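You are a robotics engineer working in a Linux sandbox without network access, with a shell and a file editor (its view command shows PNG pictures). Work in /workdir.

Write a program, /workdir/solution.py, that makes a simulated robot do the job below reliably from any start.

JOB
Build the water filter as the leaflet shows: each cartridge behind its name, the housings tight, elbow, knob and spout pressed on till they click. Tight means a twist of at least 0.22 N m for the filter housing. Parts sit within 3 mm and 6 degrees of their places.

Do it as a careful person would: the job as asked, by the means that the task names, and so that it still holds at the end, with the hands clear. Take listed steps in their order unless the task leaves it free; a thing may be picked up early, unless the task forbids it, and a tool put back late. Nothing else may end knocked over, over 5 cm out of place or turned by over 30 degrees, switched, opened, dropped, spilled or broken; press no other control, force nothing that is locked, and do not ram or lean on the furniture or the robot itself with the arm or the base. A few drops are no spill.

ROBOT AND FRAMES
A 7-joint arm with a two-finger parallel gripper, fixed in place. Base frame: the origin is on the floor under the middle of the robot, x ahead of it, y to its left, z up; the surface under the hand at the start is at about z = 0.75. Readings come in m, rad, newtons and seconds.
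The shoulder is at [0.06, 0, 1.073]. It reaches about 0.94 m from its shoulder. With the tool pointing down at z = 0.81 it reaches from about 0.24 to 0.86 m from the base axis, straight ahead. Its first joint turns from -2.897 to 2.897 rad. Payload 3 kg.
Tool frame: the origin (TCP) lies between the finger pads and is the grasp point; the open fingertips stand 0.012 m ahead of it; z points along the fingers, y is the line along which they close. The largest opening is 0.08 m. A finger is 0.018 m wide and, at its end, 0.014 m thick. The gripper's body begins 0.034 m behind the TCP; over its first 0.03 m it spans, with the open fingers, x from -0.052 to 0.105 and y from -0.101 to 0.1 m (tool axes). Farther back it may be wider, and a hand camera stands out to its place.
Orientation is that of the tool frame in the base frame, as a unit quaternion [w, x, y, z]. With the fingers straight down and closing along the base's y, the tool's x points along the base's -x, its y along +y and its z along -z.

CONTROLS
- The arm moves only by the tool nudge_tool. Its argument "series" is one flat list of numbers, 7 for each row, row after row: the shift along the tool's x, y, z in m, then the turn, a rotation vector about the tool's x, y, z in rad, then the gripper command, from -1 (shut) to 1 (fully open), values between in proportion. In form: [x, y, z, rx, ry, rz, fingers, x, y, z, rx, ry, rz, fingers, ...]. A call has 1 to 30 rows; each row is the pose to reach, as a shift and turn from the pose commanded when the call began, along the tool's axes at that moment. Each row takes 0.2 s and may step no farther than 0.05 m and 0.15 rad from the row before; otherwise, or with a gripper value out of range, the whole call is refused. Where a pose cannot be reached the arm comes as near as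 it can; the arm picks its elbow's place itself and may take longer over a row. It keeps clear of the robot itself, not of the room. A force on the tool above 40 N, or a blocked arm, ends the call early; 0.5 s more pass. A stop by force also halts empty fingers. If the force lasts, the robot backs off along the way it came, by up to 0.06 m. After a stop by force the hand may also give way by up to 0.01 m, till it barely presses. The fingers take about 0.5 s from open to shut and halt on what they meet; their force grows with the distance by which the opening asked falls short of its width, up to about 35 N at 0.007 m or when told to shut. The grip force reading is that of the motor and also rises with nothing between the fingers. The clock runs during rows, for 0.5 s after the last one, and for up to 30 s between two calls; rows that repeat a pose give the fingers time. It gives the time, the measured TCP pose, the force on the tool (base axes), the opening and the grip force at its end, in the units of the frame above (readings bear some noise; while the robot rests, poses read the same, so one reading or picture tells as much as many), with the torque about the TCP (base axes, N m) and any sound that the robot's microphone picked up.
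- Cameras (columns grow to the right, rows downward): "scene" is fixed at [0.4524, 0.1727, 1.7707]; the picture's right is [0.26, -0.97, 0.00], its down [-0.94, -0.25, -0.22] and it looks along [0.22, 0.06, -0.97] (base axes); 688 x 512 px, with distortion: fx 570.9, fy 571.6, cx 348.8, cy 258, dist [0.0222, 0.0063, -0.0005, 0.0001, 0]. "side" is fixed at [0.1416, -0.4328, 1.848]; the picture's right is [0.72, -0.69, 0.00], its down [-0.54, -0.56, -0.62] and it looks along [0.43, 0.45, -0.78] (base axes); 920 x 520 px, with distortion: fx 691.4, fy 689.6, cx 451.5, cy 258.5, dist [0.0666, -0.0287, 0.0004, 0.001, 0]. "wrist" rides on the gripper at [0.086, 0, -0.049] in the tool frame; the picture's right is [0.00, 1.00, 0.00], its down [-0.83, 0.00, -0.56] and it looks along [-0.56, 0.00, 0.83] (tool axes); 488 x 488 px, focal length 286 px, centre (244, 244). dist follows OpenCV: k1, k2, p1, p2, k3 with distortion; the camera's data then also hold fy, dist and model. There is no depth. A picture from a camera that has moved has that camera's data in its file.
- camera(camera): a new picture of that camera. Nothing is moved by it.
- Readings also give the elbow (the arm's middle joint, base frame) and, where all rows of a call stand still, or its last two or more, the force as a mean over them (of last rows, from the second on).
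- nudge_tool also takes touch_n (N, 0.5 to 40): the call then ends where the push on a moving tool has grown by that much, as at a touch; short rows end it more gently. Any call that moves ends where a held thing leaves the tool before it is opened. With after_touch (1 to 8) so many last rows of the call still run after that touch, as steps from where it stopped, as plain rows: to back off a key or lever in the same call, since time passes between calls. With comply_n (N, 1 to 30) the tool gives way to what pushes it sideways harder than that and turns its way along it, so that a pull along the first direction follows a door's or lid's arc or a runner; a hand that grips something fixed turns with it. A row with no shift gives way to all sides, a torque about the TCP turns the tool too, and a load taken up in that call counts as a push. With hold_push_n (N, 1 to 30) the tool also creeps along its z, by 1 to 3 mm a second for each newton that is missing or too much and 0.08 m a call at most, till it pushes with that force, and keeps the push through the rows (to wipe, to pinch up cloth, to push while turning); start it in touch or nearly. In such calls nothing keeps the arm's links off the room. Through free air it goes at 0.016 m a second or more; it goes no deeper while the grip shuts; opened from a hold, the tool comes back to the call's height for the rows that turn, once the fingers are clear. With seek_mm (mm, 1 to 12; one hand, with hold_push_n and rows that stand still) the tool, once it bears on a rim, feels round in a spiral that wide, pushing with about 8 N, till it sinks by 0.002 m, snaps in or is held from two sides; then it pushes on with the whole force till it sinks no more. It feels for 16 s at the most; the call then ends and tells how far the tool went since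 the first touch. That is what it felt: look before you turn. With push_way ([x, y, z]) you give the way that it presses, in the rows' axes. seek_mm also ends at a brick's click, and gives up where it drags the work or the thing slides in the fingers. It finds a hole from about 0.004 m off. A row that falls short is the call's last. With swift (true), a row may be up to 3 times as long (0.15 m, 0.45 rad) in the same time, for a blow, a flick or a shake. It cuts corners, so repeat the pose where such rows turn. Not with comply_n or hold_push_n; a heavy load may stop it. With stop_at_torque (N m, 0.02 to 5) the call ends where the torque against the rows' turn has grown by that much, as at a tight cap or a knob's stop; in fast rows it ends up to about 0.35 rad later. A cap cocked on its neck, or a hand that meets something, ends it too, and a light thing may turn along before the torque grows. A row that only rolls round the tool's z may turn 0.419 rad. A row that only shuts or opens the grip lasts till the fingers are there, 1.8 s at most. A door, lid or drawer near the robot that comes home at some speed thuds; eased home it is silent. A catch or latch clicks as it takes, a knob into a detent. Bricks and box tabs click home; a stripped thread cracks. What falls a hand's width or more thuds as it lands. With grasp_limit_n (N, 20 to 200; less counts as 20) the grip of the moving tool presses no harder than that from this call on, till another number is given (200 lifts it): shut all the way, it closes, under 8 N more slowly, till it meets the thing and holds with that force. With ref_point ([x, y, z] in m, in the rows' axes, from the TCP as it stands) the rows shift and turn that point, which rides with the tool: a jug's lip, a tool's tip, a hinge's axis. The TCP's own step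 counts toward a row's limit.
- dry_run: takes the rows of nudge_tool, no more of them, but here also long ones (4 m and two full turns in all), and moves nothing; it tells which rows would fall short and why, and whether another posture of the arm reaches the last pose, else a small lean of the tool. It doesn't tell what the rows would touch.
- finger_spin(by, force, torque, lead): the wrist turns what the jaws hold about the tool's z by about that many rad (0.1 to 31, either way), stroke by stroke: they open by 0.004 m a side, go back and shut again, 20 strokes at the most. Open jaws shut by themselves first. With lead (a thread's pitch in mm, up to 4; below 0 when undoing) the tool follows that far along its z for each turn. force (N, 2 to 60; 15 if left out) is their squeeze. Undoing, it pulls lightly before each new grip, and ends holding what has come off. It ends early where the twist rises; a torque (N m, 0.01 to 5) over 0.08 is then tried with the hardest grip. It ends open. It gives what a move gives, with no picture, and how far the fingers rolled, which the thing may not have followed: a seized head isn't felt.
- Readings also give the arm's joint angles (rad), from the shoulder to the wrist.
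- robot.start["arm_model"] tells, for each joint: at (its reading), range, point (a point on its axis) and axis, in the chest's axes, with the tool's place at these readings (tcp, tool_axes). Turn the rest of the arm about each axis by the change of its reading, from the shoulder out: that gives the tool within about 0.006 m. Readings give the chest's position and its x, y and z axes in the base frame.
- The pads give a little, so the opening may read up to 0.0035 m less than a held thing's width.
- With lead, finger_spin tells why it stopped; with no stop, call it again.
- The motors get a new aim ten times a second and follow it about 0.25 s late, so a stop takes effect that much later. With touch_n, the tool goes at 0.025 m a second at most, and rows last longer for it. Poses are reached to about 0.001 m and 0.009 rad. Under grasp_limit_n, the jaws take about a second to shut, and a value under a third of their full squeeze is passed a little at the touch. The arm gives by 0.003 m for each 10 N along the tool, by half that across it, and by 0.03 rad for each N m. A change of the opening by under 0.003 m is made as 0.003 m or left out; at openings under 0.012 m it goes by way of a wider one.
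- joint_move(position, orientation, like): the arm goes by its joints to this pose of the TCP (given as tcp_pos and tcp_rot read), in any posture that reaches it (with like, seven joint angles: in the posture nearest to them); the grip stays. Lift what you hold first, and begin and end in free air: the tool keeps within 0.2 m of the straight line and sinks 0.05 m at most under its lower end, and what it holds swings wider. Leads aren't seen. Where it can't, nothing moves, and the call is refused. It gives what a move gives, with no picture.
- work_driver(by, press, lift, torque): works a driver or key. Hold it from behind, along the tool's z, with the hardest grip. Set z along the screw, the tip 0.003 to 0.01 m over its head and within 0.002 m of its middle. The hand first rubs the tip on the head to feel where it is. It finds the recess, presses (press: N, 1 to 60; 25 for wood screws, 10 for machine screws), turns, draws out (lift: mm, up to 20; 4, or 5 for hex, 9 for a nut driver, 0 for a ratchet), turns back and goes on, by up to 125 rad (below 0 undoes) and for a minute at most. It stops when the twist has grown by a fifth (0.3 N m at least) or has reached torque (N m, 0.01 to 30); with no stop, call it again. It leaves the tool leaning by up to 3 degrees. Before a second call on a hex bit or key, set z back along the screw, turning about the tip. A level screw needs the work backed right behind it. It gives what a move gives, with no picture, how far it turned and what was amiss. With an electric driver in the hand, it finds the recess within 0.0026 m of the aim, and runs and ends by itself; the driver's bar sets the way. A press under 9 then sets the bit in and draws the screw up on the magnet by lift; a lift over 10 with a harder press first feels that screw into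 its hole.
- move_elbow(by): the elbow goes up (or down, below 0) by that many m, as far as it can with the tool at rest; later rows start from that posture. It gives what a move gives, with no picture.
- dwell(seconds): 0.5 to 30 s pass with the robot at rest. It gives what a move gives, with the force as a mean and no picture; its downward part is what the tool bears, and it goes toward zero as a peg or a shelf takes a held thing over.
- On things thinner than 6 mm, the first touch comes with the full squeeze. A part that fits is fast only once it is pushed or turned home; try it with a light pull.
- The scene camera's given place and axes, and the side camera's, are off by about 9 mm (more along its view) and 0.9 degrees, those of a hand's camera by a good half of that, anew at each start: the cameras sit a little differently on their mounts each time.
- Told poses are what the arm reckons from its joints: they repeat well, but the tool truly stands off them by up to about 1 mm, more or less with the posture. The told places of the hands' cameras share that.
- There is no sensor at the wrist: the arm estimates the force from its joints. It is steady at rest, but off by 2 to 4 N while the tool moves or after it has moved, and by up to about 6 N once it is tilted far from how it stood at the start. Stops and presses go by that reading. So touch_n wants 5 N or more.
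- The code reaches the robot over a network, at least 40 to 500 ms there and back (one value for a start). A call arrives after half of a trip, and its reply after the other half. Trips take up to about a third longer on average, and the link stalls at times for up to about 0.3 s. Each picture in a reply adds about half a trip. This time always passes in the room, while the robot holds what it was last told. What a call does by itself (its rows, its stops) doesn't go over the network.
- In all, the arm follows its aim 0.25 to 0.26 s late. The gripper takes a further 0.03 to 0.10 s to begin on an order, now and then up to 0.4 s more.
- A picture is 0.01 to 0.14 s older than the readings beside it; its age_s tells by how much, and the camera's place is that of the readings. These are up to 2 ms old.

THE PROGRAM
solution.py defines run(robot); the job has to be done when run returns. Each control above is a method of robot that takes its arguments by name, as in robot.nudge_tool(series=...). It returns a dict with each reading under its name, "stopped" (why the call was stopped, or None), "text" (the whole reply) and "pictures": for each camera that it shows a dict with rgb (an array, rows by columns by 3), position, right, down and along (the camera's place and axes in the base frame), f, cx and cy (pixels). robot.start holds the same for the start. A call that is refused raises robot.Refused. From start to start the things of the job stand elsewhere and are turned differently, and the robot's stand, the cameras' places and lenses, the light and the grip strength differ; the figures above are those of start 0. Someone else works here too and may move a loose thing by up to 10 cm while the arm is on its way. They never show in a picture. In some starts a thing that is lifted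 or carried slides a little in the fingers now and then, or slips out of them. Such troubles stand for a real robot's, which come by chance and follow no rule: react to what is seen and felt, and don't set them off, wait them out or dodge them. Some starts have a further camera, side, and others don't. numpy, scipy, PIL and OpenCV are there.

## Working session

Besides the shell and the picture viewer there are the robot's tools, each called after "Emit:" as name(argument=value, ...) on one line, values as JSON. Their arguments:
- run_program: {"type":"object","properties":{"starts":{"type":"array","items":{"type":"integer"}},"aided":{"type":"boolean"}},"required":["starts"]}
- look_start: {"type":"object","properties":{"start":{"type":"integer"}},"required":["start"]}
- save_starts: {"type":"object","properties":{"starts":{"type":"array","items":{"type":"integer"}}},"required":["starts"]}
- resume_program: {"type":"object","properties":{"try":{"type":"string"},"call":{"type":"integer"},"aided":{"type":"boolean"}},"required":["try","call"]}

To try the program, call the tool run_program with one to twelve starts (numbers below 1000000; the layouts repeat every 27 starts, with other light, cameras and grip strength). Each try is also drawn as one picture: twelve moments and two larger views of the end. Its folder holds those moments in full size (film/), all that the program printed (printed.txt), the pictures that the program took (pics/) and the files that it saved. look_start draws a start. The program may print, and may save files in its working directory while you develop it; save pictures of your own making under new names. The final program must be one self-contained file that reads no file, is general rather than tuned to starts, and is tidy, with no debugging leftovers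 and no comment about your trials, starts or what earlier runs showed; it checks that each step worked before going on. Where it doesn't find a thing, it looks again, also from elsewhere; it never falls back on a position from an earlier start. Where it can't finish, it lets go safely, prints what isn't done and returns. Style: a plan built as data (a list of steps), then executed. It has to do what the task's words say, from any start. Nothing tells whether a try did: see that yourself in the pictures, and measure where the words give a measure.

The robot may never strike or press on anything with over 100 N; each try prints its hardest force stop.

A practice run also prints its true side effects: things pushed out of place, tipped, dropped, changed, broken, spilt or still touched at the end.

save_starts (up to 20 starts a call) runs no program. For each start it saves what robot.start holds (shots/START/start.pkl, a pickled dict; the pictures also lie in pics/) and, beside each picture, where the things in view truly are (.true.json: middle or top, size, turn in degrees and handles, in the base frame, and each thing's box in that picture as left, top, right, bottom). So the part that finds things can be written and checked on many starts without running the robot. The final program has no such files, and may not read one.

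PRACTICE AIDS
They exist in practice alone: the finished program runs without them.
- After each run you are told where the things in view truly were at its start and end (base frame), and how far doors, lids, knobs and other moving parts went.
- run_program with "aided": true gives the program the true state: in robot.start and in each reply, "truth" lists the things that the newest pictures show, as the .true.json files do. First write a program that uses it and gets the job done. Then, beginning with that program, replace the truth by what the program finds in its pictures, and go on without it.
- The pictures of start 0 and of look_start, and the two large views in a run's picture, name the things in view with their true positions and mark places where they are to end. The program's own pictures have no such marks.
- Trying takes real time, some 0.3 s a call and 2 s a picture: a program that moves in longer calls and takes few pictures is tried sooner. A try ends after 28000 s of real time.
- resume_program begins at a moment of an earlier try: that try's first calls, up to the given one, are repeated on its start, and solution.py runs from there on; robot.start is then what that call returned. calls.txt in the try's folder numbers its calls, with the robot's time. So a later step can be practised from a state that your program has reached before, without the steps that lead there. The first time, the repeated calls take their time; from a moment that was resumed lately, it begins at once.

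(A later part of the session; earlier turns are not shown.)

View /workdir/viz/m.png

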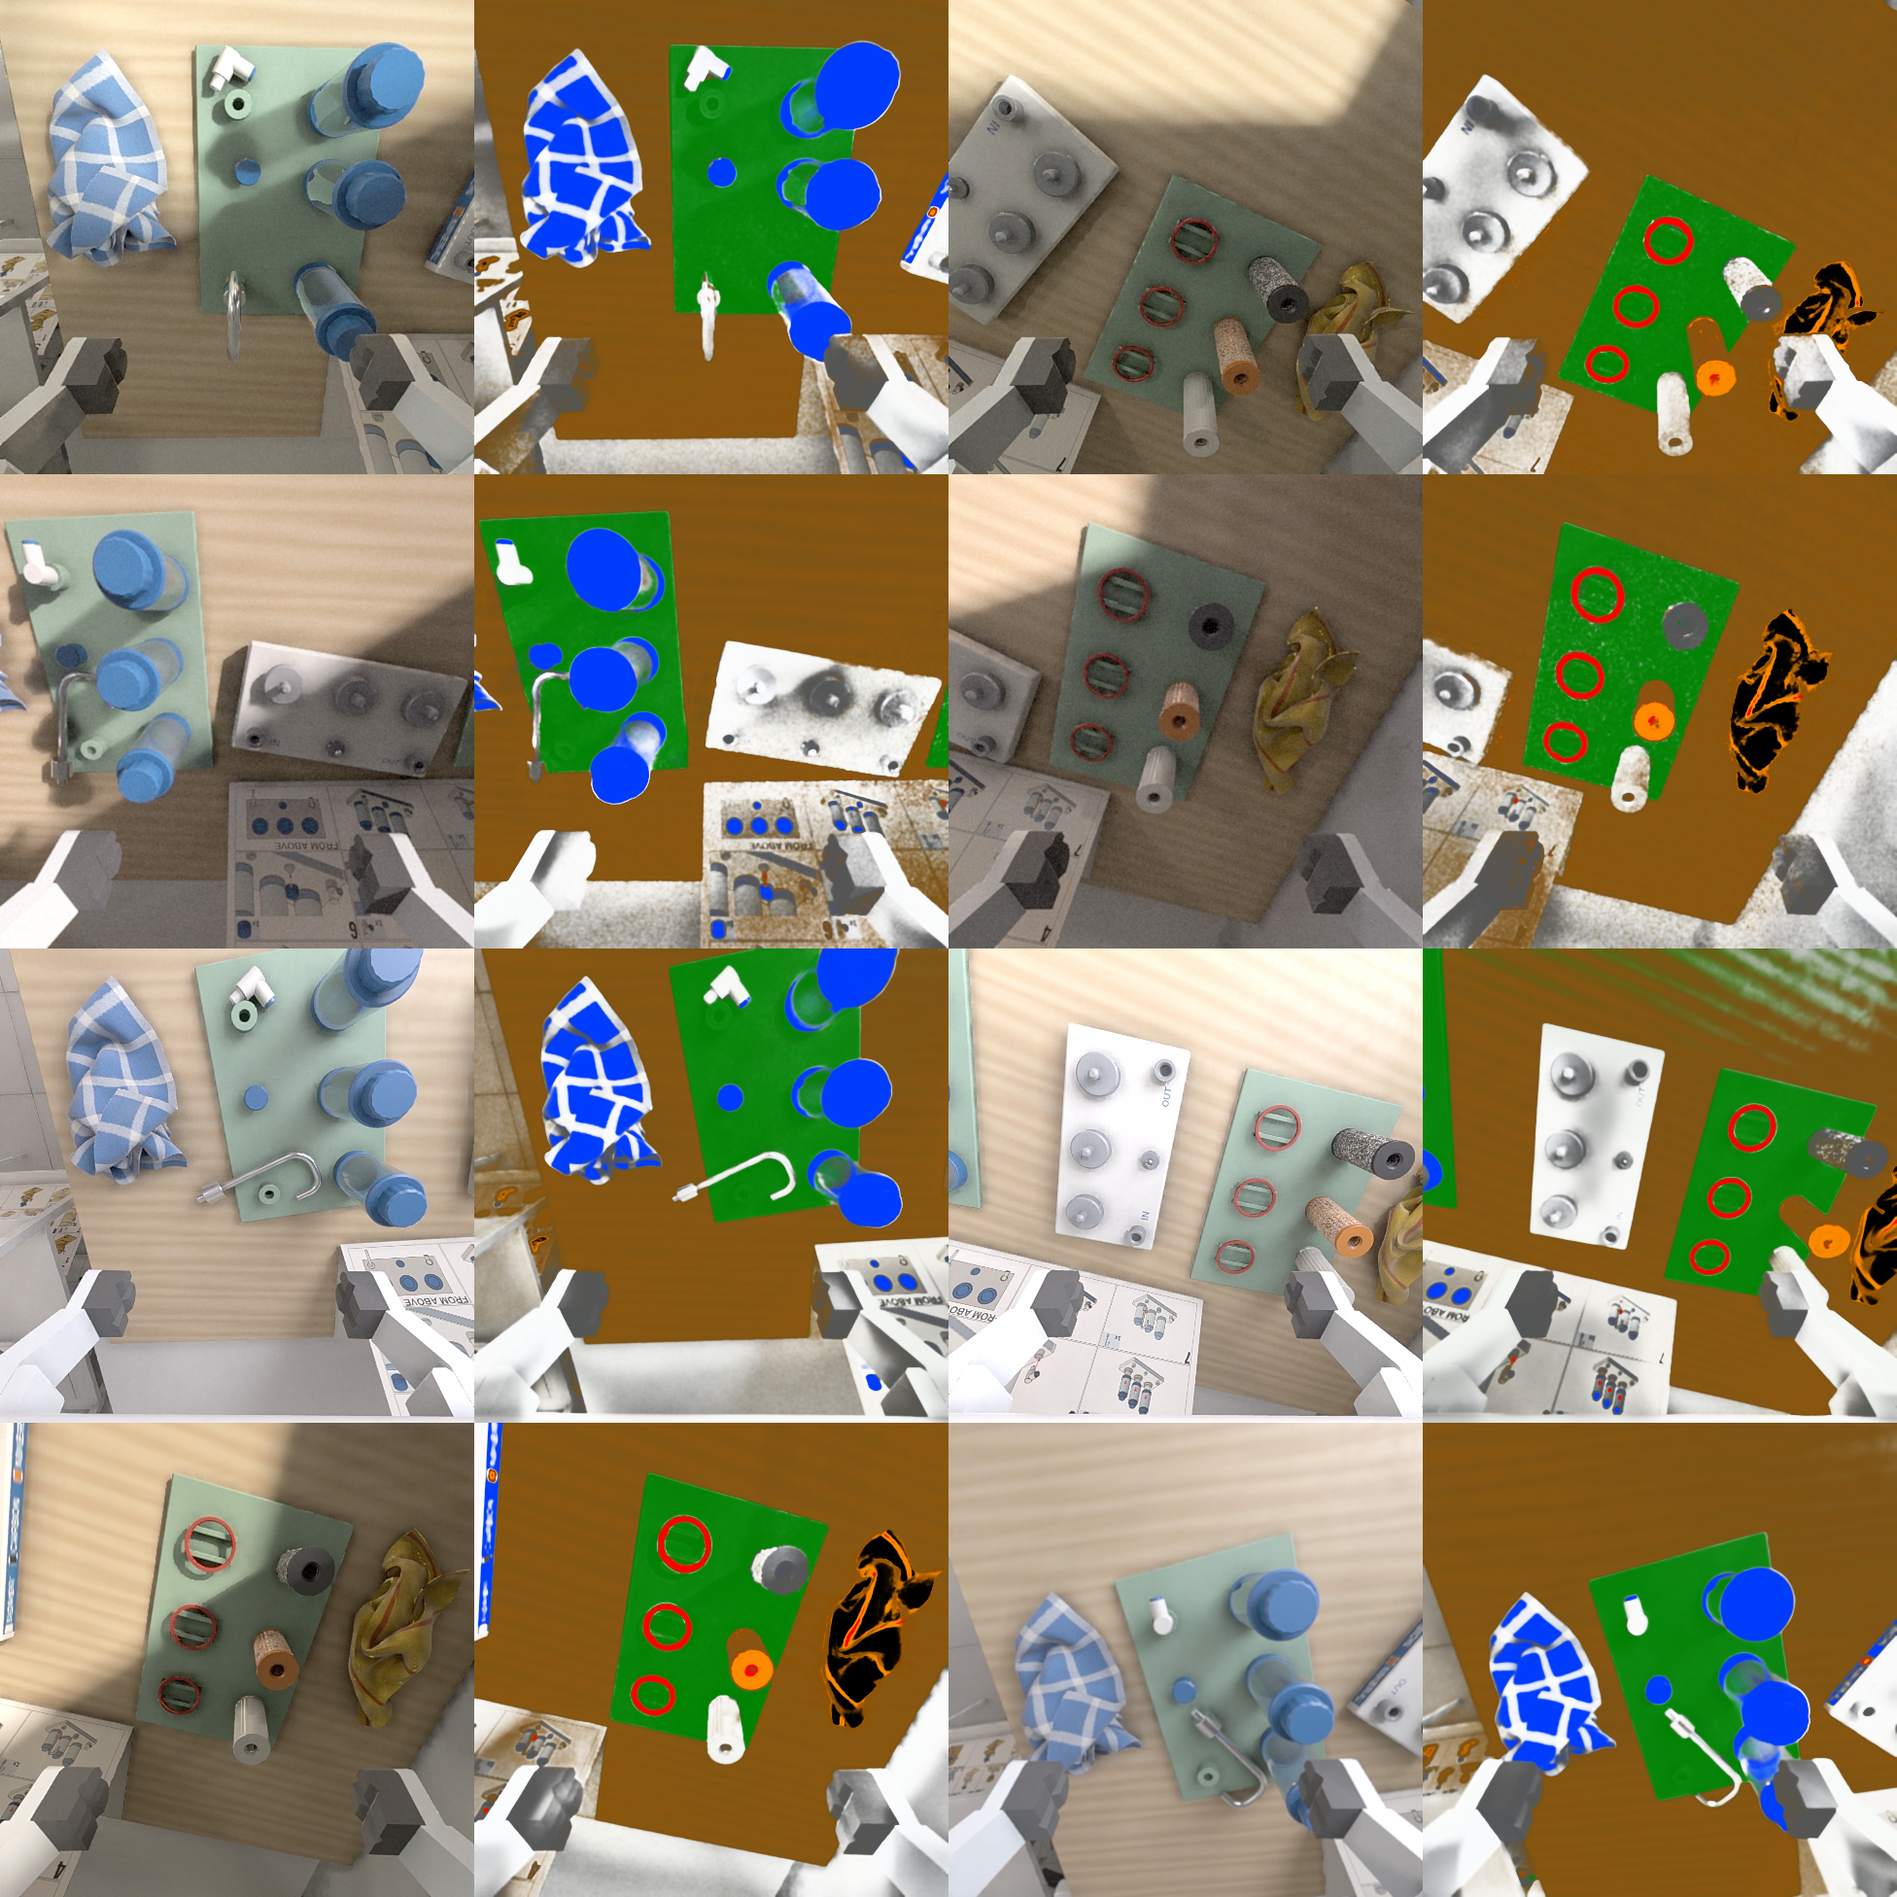

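```bash
cd /workdir && ls && wc -l src/* && cat src/a_frames.py src/b_parts.py
```

```text
cal.pkl
cam.py
col.pkl
dv.py
exp.py
g7.pkl
geo.py
lib0.py
meas2.py
meas3.py
montage.py
mp.py
pics
pr.py
runs
shots
solution.py
src
start0
t1.py
t2.py
t3.py
t4.py
tr.py
viz
   92 src/a_frames.py
  203 src/b_parts.py
  257 src/c_arm.py
  272 src/d_view.py
   84 src/e_search.py
  908 total
"""Builds the water filter: rings, cartridges, housings, elbow, knob and spout.

Things are found by fitting their shapes to pictures of the wrist camera. Every grip, view and
path is chosen against a height map of what was seen. PLAN, at the end, lists the steps.
"""
from dataclasses import dataclass
from functools import cached_property
from typing import Callable, NamedTuple

import cv2
import numpy as np
from scipy import ndimage
from scipy.spatial.transform import Rotation

MM = 0.001
DEG = np.pi / 180
TABLE = 0.75
X, Y, Z = np.eye(3)


class Mishap(Exception):
    """Something did not go as planned; the step is tried again from a fresh look."""


# ---------------------------------------------------------------------------------------------
# Poses (4 x 4 matrices)
# ---------------------------------------------------------------------------------------------

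def pose_of(at=(0, 0, 0), turn=(0, 0, 0)):
    """A pose from a place and a rotation vector."""
    pose = np.eye(4)
    pose[:3, :3] = Rotation.from_rotvec(turn).as_matrix()
    pose[:3, 3] = at
    return pose


def turned(axis, angle):
    return pose_of(turn=np.multiply(axis, angle))


def shifted(pose, by):
    return pose_of(at=by) @ pose


def placed(pose, points):
    """Points taken through a pose, or through each of a stack of poses."""
    return np.asarray(points) @ np.swapaxes(pose[..., :3, :3], -1, -2) + pose[..., None, :3, 3]


def turn_of(pose):
    return Rotation.from_matrix(pose[..., :3, :3]).as_rotvec()


def between(first, second):
    """The second pose as seen from the first."""
    return np.linalg.inv(first) @ second


def unit(vectors):
    return vectors / (np.linalg.norm(vectors, axis=-1, keepdims=True) + 1e-12)


def length(vectors):
    return np.linalg.norm(vectors, axis=-1)


def wrapped(angle):
    return (angle + np.pi) % (2 * np.pi) - np.pi


def heading(angle):
    return np.array([np.cos(angle), np.sin(angle), 0.0])


def spread(low, high, spacing):
    """Evenly spaced values that include both ends."""
    return np.linspace(low, high, int(np.ceil(abs(high - low) / spacing - 1e-9)) + 1)


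def lattice(*axes):
    return np.stack(np.meshgrid(*axes, indexing="ij"), -1).reshape(-1, len(axes))


def circle(axis, count):
    """Unit vectors all round an axis."""
    first = unit(np.cross(axis, X if abs(axis[0]) < 0.9 else Y))
    angles = (np.arange(count)[:, None] + 0.5) * 2 * np.pi / count
    return np.cos(angles) * first + np.sin(angles) * np.cross(axis, first)


SPINS = np.array([turned(Z, angle) for angle in np.arange(0, 360, 15) * DEG])
DOWNWARD = turned(Y, np.pi)


# ---------------------------------------------------------------------------------------------
# The parts: shapes (given in mm), ways to rest and ways to be gripped
# ---------------------------------------------------------------------------------------------

class Cone(NamedTuple):
    """A cylinder or cone. `edges` names what shows: rims a and b, and the sides s."""
    a: tuple
    b: tuple
    radius_a: float
    radius_b: float
    colour: str = ""
    edges: str = "abs"
    opaque: bool = True
    bulky: bool = True


class Grip(NamedTuple):
    tool: np.ndarray
    width: float
    opening: float
    cost: float


def upright(bottom, top, radius, colour="", edges="abs", at=(0, 0), top_radius=None, **flags):
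    return Cone((*at, bottom), (*at, top), radius, top_radius or radius, colour, edges, **flags)


def mark(height, radius, at=(0, 0)):
    """The rim of a hole."""
    return upright(height - 0.1, height, radius, edges="b", at=at, opaque=False, bulky=False)


def pipe(points, radius, colour, edges="s", **flags):
    return [Cone(a, b, radius, radius, colour, edges, **flags) for a, b in zip(points, points[1:])]


def rounded_edge(half_x, half_y, height, radius):
    x, y, z = half_x - radius, half_y - radius, height - radius
    return pipe([(-x, -y, z), (x, -y, z), (x, y, z), (-x, y, z), (-x, -y, z)], radius, "")


class Shape:
    """Cones, perhaps on a slab (half length, half width, height, colour), sampled in metres."""

    def __init__(self, cones, slab=None):
        self.slab = None if slab is None else np.array(slab[:3]) * MM
        rims, sides, coats, skin, solids = [], [], [], [], []
        for cone in cones:
            a, b = np.array(cone.a) * MM, np.array(cone.b) * MM
            radii = np.array([cone.radius_a, cone.radius_b]) * MM
            axis, span = unit(b - a), length(b - a)
            for name, centre, radius in zip("ab", (a, b), radii):
                if name in cone.edges:
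                    out = circle(axis, int(14 + radius / (1.2 * MM)))
                    rims.append(np.c_[centre + radius * out, np.cross(axis, out)])
            if "s" in cone.edges:
                count = int(np.clip(span / (3 * MM), 1, 10 + span / (16 * MM)))
                sides += [np.r_[a + share * (b - a), axis, np.interp(share, (0, 1), radii)]
                          for share in (np.arange(count) + 0.5) / count]
            if cone.colour:
                coats += [(cone.colour, point) for point in self.surface(a, b, radii, 6 * MM, 0.7)]
            if cone.bulky:
                skin.append(self.surface(a, b, radii, 1.3 * MM, 0.0))
            if cone.opaque:
                solids.append(np.r_[a, axis, span, radii.min()])
        if slab is not None:
            x, y, z = self.slab
            skin.append(lattice(spread(-x, x, 1.4 * MM), spread(-y, y, 1.4 * MM), [z]))
            across = np.linspace(-0.93, 0.93, 9)
            coats += [(slab[3], point) for point in lattice(across * x, across * y, [z])]
        self.rims, self.sides = np.vstack(rims or [np.empty((0, 6))]), np.reshape(sides, (-1, 7))
        self.solids = np.reshape(solids, (-1, 8))
        self.skin = np.vstack(skin)
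        self.coat = np.array([point for _, point in coats])
        self.coat_colour = np.array([colour for colour, _ in coats])
        self.middle = (self.skin.min(0) + self.skin.max(0)) / 2
        self.size = length(self.skin - self.middle).max()
        self.outline = self.skin[::max(1, len(self.skin) // 300)]

    @staticmethod
    def surface(a, b, radii, spacing, lid_from):
        """Points on a cone's wall and on its lids."""
        axis = unit(b - a)
        count = max(1, int(np.ceil(length(b - a) / spacing)))
        hoops = [(a + share * (b - a), np.interp(share, (0, 1), radii))
                 for share in ((np.arange(count) + 0.5) / count if lid_from else
                               np.linspace(0, 1, count + 1))]
        for centre, radius in zip((a, b), radii):
            hoops += [(centre, r) for r in ([lid_from * radius] if lid_from else
                                            np.arange(0, radius, spacing))]
        return np.vstack([centre + radius * circle(axis, int(3 + 2 * np.pi * radius / spacing))
                          for centre, radius in hoops])


def grips_at(point, closing, width, leans, cost=0.0, clearance=10, backs=(0,)):
    """Grips on a point (mm) with the fingers closing along an axis and leaning about it."""
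    facing = turned(Z, np.arctan2(-closing[0], closing[1]))
    return [Grip(pose_of(np.array(point) * MM) @ facing @ turned(Y, lean * DEG) @ DOWNWARD
                 @ pose_of(-back * MM * Z), width * MM, min(width + 2 * clearance, 80) * MM,
                 cost + 0.12 * back)
            for lean in leans for back in backs]


def both_ways(point, closing, *args, **options):
    """The same grips with the camera on either side."""
    return grips_at(point, closing, *args, **options) + grips_at(point, -closing, *args, **options)


@dataclass
class Kind:
    """`rests` are the poses in which it stays on a level ground at height zero, upright first."""
    shape: Shape
    rests: tuple = (np.eye(4),)
    grips: tuple = ()
    round: bool = False


def lying(radius):
    return pose_of(radius * MM * Z, 90 * DEG * Y)


BOSSES = [(-88, 28), (0, 28), (88, 28)]
INLET, VALVE, OUTLET = (-108, -46), (0, -46), (108, -46)
PLATE_TOP, BOSS_TOP, SOCKET_TOP = 28, 42, 44
LEANS = range(-60, 61, 10)
STEEP_LEANS = [*range(-65, -24, 5), *range(25, 66, 5)]

BASE = Kind(
    Shape(rounded_edge(135, 70, PLATE_TOP, 3)
          + [cone for at in BOSSES for cone in (
              upright(PLATE_TOP, 39.7, 23.8, "grey", at=at),
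              upright(39.7, BOSS_TOP, 23.8, "", "b", at, 21.9),
              upright(BOSS_TOP, 55, 6, "", "s", at, bulky=False),
              upright(55, 58, 6, "", "b", at, 3, bulky=False))]
          + [cone for at in (INLET, OUTLET) for cone in (
              upright(PLATE_TOP, SOCKET_TOP, 11.7, "grey", at=at), mark(SOCKET_TOP, 8.2, at))]
          + [upright(PLATE_TOP, 33.3, 12, "grey", at=VALVE),
             upright(33.3, 45, 4, "", "s", VALVE)],
          slab=(135, 70, PLATE_TOP, "grey")),
    grips=both_ways((0, 28, 42.5), Y, 47.6, (-20, 0, 20)) + both_ways((0, 28, 42.5), X, 47.6, (0,),
                                                                      clearance=4))

BOARD = Kind(Shape(rounded_edge(160, 105, 8, 1), slab=(160, 105, 8, "green")))
HOLDER = Kind(Shape([upright(0, 16, 14.4, "green"), mark(16, 6.5)]), round=True)

RING = Kind(
    Shape([upright(0.4, 3.6, radius, edges="ab", opaque=False, bulky=False) for radius in (29, 24.8)]
          + pipe([(*26.9 * heading(angle)[:2], 2) for angle in spread(0, 2 * np.pi, 0.4)],
                 2.05, "red", "")),
    grips=[Grip(pose_of((0, 27 * MM, tips * MM)) @ turned(X, -roll * DEG) @ turned(Z, side)
                @ DOWNWARD @ pose_of(-12 * MM * Z), 4.4 * MM, 16 * MM, cost + 0.1 * roll)
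           for tips, cost in ((-0.3, 0.0), (0.8, 1.0)) for roll in (0, 4, 8, 12)
           for side in (0, np.pi)],
    round=True)


def cartridge(colour, body_colour):
    return Kind(
        Shape([upright(0, 5, 20.8, colour), upright(5, 85, 19.8, body_colour, "s"),
               upright(85, 90, 20.8, colour), mark(90, 8.5), mark(0, 8.5)]),
        rests=(np.eye(4), lying(20.8)), round=True,
        grips=grips_at((0, 0, 72), Y, 40, LEANS, clearance=12, backs=(0, 4)))


SEDIMENT = cartridge("white", "white")
CARBON = cartridge("black", "grey")
MINERAL = cartridge("orange", "grit")

HOUSING = Kind(
    Shape([upright(0, 14.5, 29.2, "blue"), upright(14.5, 104, 28, "", "s"),
           upright(104, 110, 28.4, "blue"), upright(110, 126, 20, "blue", "as"),
           upright(126, 128, 20, "blue", "b", top_radius=18)]),
    rests=(np.eye(4), lying(29)), round=True,
    grips=grips_at((0, 0, 125.5), Y, 40, range(-20, 21, 10), backs=(0, 2.5))
    + grips_at((0, 0, 105), Y, 57, LEANS, cost=2.5))

KNOB = Kind(
    Shape([upright(0, 18, 14.8, "blue"), upright(18, 20, 14.8, "blue", "b", top_radius=12.8)]),
    rests=(np.eye(4), lying(14.6), pose_of(20 * MM * Z, np.pi * Y)), round=True,
    grips=grips_at((0, 0, 10), Y, 29.3, range(-150, 151, 10), clearance=8, backs=(4.5, 7, 9)))

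ELBOW = Kind(
    Shape([upright(0, 1.8, 4.3, "", "a", top_radius=6), upright(1.8, 14, 6, "white", "s"),
           upright(14, 40, 9.5, "white"), Cone((0, -6, 32), (0, -26, 32), 8, 8, "white", "bs"),
           Cone((0, -26, 32), (0, -30, 32), 7, 7, "blue", "bs")]),
    rests=(np.eye(4), lying(9.5), pose_of(9.5 * MM * Z, -90 * DEG * Y),
           pose_of(40 * MM * Z, np.pi * Y)),
    grips=both_ways((0, 0, 30), X, 19, LEANS, clearance=8, backs=(0, 3))
    + both_ways((0, -10.2, 32), Y, 39.5, STEEP_LEANS + [-150, -135, -120, 120, 135, 150],
                cost=1.0, clearance=7, backs=(5, 7, 9)))

SPOUT_BEND = ([(0, -30 + 30 * np.cos(a), 135 + 30 * np.sin(a)) for a in spread(0, np.pi / 2, 0.3)]
              + [(0, -42 - 19 * np.sin(a), 146 + 19 * np.cos(a)) for a in spread(0, np.pi / 2, 0.4)])
SPOUT = Kind(
    Shape([upright(0, 1.8, 4.3, "", "a", top_radius=6), upright(1.8, 14, 6, "grey", "s"),
           upright(14, 40, 13, "grey"), *pipe([(0, 0, 40), *SPOUT_BEND], 5, "grey"),
           Cone(SPOUT_BEND[-1], (0, -61, 127), 5, 5, "grey", "bs")]),
    rests=(np.eye(4), pose_of(14.5 * MM * Z, 93.5 * DEG * Y), pose_of(14.5 * MM * Z, -93.5 * DEG * Y)),
    grips=both_ways((0, -2, 144), X, 10, range(-40, 41, 10), clearance=9)
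    + both_ways((0, 0, 27), Y, 26, STEEP_LEANS, cost=1.0, clearance=8, backs=(3, 6))
    + both_ways((0, 0, 118), Y, 10, STEEP_LEANS, cost=2.0, clearance=7, backs=(6, 9, 11)))
```

```bash
cd /workdir && cat src/c_arm.py
```

```text
# ---------------------------------------------------------------------------------------------
# Room to move: the hand's outline and a height map of the table
# ---------------------------------------------------------------------------------------------

def box_points(x, y, z, spacing):
    """Points on the faces of a box whose sides are given as ranges in mm."""
    points = lattice(*(spread(*side, spacing) for side in (x, y, z)))
    on_face = (points == points.min(0)).any(1) | (points == points.max(0)).any(1)
    return points[on_face] * MM


FINGER = np.vstack([box_points((-9, 9), (0, 14), (0, 12), 4),
                    box_points((-9, 9), (0, 18), (-12, 0), 6),
                    box_points((-10, 10), (0, 27), (-34, -16), 7)])
FINGERS = np.vstack([FINGER, FINGER * [1, -1, 1]])
FINGER_SIDE = np.repeat([1.0, -1.0], len(FINGER))
HAND = np.vstack([box_points((-21, 21), (-102, 102), (-44, -34), 10),
                  box_points((-32, 32), (-104, 104), (-100, -50), 11),
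                  box_points((-52, -25), (-18, 18), (-90, -39), 9),
                  box_points((72, 105), (-20, 20), (-85, -39), 9),
                  box_points((32, 72), (-14, 14), (-100, -60), 14),
                  box_points((-45, 45), (-85, 45), (-165, -100), 18)])
LINK_BALL = 0.056 * np.vstack([[-Z], circle(Z, 12), unit(circle(Z, 10) - 0.8 * Z)])


def finger_points(tools, openings):
    """The fingers' outline for a stack of tool poses, each with its own opening."""
    apart = np.reshape(openings, (-1, 1, 1)) / 2 * FINGER_SIDE[:, None]
    return placed(tools, FINGERS) + apart * tools[:, None, :3, 1]


class Relief:
    """The highest point of things over each cell of the table, widened by several margins."""

    CELL = 2 * MM
    MARGINS = np.array([2, 4, 8, 14, 22]) * MM

    def __init__(self, points, floor=TABLE):
        self.corner = points[:, :2].min(0) - 0.03
        size = ((points[:, :2].max(0) + 0.03 - self.corner) / self.CELL).astype(int) + 1
        self.height = np.full(size, floor, np.float32)
        np.maximum.at(self.height, self.cells(points), points[:, 2])
        widths = 2 * np.round(self.MARGINS / self.CELL).astype(int) + 1
        self.widened = np.stack([
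            cv2.dilate(self.height, cv2.getStructuringElement(cv2.MORPH_ELLIPSE, (width, width)))
            for width in widths])

    def cells(self, points):
        index = ((points[..., :2] - self.corner) / self.CELL).astype(np.int32)
        return tuple(np.clip(index[..., k], 0, self.height.shape[k] - 1) for k in (0, 1))

    def gap(self, points):
        """The least distance from each set of points to the relief; below zero if inside it."""
        cells, heights = self.cells(points), points[..., 2].astype(np.float32)
        above = np.stack([(heights - layer[cells]).min(-1) for layer in self.widened], -1)
        gap = np.hypot(np.r_[0, self.MARGINS[:-1]], np.maximum(above, 0)).min(-1)
        return np.where(above[..., 0] < 0, above[..., 0], np.minimum(gap, self.MARGINS[-1]))

    def lift_to_clear(self, points):
        """How far the points have to rise to pass over everything with the widest margin."""
        return float((self.widened[-1][self.cells(points)] - points[..., 2]).max()
                     + self.MARGINS[-1])


# ---------------------------------------------------------------------------------------------
# The arm
# ---------------------------------------------------------------------------------------------

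class Linkage:
    """The arm's kinematics, with the third joint kept straight."""

    REACH = 0.712
    EASY_REACH = 0.67

    def __init__(self, start):
        model = start["arm_model"]
        chest, tool = np.eye(4), np.eye(4)
        chest[:3] = np.c_[np.transpose(start["chest axes"]), start["chest position"]]
        tool[:3] = np.c_[np.transpose(model["tool_axes"]), model["tcp"]]
        self.tool = chest @ tool
        self.rest, self.limits = np.array(model["at"]), np.array(model["range"])
        self.points = placed(chest, model["point"])
        self.axes = unit(np.array(model["axis"]) @ chest[:3, :3].T)
        self.shoulder = self.points[1]
        wrist = placed(np.linalg.inv(self.tool), self.points[5:6])[0]
        self.wrist_back, self.wrist_aside = -wrist[2], length(wrist[:2])

    def azimuth(self, places):
        return np.arctan2(places[..., 1] - self.shoulder[1], places[..., 0] - self.shoulder[0])

    def radius(self, places):
        return length((places - self.shoulder)[..., :2])

    def stretch(self, tools):
        """About how far the wrist is from the shoulder at these tool poses."""
        along = tools[..., :3, 2]
        home = self.shoulder - tools[..., :3, 3] + self.wrist_back * along
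        aside = unit(home - (home * along).sum(-1, keepdims=True) * along)
        return length(home - self.wrist_aside * aside)

    def forward(self, joints):
        """Tool poses, and each joint's point and axis, for a stack of joint angles."""
        frame = np.tile(np.eye(4), (len(joints), 1, 1))
        link = frame.copy()
        points, axes = [], []
        for point, axis, angle in zip(self.points, self.axes, (joints - self.rest).T):
            points.append(frame[:, :3, :3] @ point + frame[:, :3, 3])
            axes.append(frame[:, :3, :3] @ axis)
            link[:, :3, :3] = Rotation.from_rotvec(angle[:, None] * axis).as_matrix()
            link[:, :3, 3] = point - link[:, :3, :3] @ point
            frame = frame @ link
        return frame @ self.tool, np.stack(points, 1), np.stack(axes, 1)

    def solve(self, tools):
        """Joint angles for tool poses, their least margin to a limit, and the forearm's outline."""
        joints = np.tile([0, 0.5, 0, 1.6, 0, 1.0, 0], (len(tools), 1))
        joints[:, 0] = self.azimuth(tools[:, :3, 3])
        joints[:, 6] = joints[:, 0] - lean_and_spin(tools)[1]
        for _ in range(20):
            now, points, axes = self.forward(joints)
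            error = np.c_[4 * (tools - now)[:, :3, 3], turn_of(tools @ np.linalg.inv(now))]
            slopes = np.concatenate([4 * np.cross(axes, now[:, None, :3, 3] - points), axes], 2)
            slopes[:, 2] = 0
            normal = slopes @ np.swapaxes(slopes, 1, 2) + 0.003 * np.eye(7)
            joints += np.clip(np.linalg.solve(normal, slopes @ error[..., None])[..., 0], -0.4, 0.4)
            joints[:, 3] = np.maximum(joints[:, 3], 0.55)
        middle = self.limits[6].mean()
        joints[:, 6] = middle + wrapped(joints[:, 6] - middle)
        margin = np.minimum(joints - self.limits[:, 0], self.limits[:, 1] - joints).min(1)
        margin[length(error) > 0.01] = -1
        elbow, wrist, across = points[:, 3], points[:, 5], axes[:, 5]
        behind = tools[:, :3, 3] - self.wrist_back * tools[:, :3, 2]
        balls = [behind, (behind + wrist) / 2, wrist - 0.025 * across, wrist + 0.075 * across]
        balls += [wrist + share * (elbow - wrist) + aside * across
                  for share, aside in ((0.15, 0.06), (0.3, 0.04), (0.5, 0.0))]
        outline = np.stack(balls, 1)[:, :, None] + LINK_BALL
        return joints, margin, outline.reshape(len(tools), -1, 3)


def lean_and_spin(tools):
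    """Splits tool poses into a lean (a level rotation vector) and a spin about the vertical."""
    x, y, z, w = Rotation.from_matrix((tools @ DOWNWARD)[..., :3, :3]).as_quat().T
    spin = 2 * np.arctan2(z, w)
    lean = Rotation.from_quat(np.transpose([x, y, z, w])) * Rotation.from_rotvec(
        -np.multiply.outer(spin, Z))
    return lean.as_rotvec(), spin


class Arm:
    """Moves the tool, and keeps the newest readings."""

    def __init__(self, robot):
        self.robot = robot
        self.linkage = Linkage(robot.start)
        self.opening = robot.start["gripper_width"]
        self.note(robot.start)

    def note(self, reading):
        self.reading = reading
        self.pose = pose_of(reading["tcp_pos"],
                            Rotation.from_quat(np.roll(reading["tcp_rot"], -1)).as_rotvec())
        self.width = reading["gripper_width"]
        self.force = np.array(reading.get("mean force", reading["wrist_force"]))
        return reading["stopped"]

    def follow(self, poses, **options):
        """Runs through the poses, one row each. Returns why it was stopped, if it was."""
        grip = float(np.clip(self.opening / 0.04 - 1, -1, 1))
        origin, poses = self.pose, list(poses)
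        while poses:
            rows, last = [], origin
            while poses and len(rows) < 30 and (not rows or length(rows[-1][3:6]) < 2.2):
                last = poses.pop(0)
                step = between(origin, last)
                rows.append(np.r_[step[:3, 3], turn_of(step), grip])
            series = np.concatenate(rows).tolist()
            stopped = self.note(self.robot.nudge_tool(series=series, **options))
            if stopped:
                return stopped
            origin = last
        return None

    @staticmethod
    def line(first, last, stride):
        """Rows from one pose straight to another."""
        way, turn = (last - first)[:3, 3], turn_of(between(first, last))
        count = max(1, int(np.ceil(max(length(way) / stride, length(turn) / 0.1))))
        return [shifted(first, share * way) @ pose_of(turn=share * turn)
                for share in np.arange(1, count + 1) / count]

    def move(self, goal, stride=0.015, **options):
        return self.follow(self.line(self.pose, goal, stride), **options)

    def move_freely(self, goal, stride=0.015):
        """A straight move through free air that ends right at the goal."""
        self.expect_free(self.move(goal, stride))
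        self.settle(goal)

    def settle(self, goal):
        if length((goal - self.pose)[:3, 3]) > 0.6 * MM:
            self.expect_free(self.move(goal))

    @staticmethod
    def expect_free(stopped):
        if stopped:
            raise Mishap(f"a move was cut short ({stopped})")

    def set_fingers(self, opening):
        """Opens or shuts the fingers and waits for them; 0 shuts with full force."""
        self.opening = opening
        self.follow([self.pose] * 3)

    def within_reach(self, tool):
        """The pose, drawn toward the shoulder as far as the arm's length demands."""
        while self.linkage.stretch(tool) > Linkage.REACH:
            tool = shifted(tool, -2 * MM * heading(self.linkage.azimuth(tool[:3, 3])))
        return tool

    def travel(self, goal, relief, load=np.empty((0, 3))):
        """Goes up, across and down to the goal, with a load (tool frame) clear of the relief."""
        linkage, ends = self.linkage, np.array([self.pose, goal])
        leans, spins = lean_and_spin(ends)
        azimuths, radii = linkage.azimuth(ends[:, :3, 3]), linkage.radius(ends[:, :3, 3])
        roll = linkage.solve(ends[1:])[0][0, 6] - self.reading["joint angles"][6]
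        expected = azimuths[1] - azimuths[0] - roll
        spins[1] = spins[0] + expected + wrapped(spins[1] - spins[0] - expected)
        first, last = np.c_[azimuths, radii, leans, spins]
        change = last - first
        count = max(np.hypot(change[0] * radii.max(), change[1]) / 0.04,
                    (length(change[2:5]) + abs(change[5])) / 0.1)
        level = ends[:, 2, 3].max()
        across = np.array([
            pose_of(np.r_[linkage.shoulder[:2], level] + way[1] * heading(way[0]), way[2:5])
            @ turned(Z, way[5]) @ DOWNWARD
            for way in np.linspace(first, last, int(count) + 2)])
        for _ in range(2):
            across = np.array([self.within_reach(tool) for tool in across])
            outline = np.concatenate([placed(across, np.vstack([HAND, load])),
                                      finger_points(across, max(self.width, self.opening)),
                                      linkage.solve(across)[2]], 1)
            across[:, 2, 3] += max(relief.lift_to_clear(outline), 0)
        across = [self.within_reach(tool) for tool in across]
        rows = self.upright_line(self.pose, across[0]) + across[:1]
        for before, after in zip(across, across[1:]):
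            rows += self.line(before, after, 0.045)
        rows += across[-1:] * 2 + self.upright_line(goal, across[-1])[-2::-1] + [goal] * 2
        self.expect_free(self.follow(rows))
        self.settle(goal)

    def upright_line(self, low, high):
        """Rows from a low pose to one above it, which stay plumb as long as the reach allows."""
        rows = [low]
        for rise in spread(0, high[2, 3] - low[2, 3], 0.025)[1:]:
            rows += self.line(rows[-1], self.within_reach(shifted(low, rise * Z)), 0.03)
        return rows[1:] + self.line(rows[-1], high, 0.03)
```

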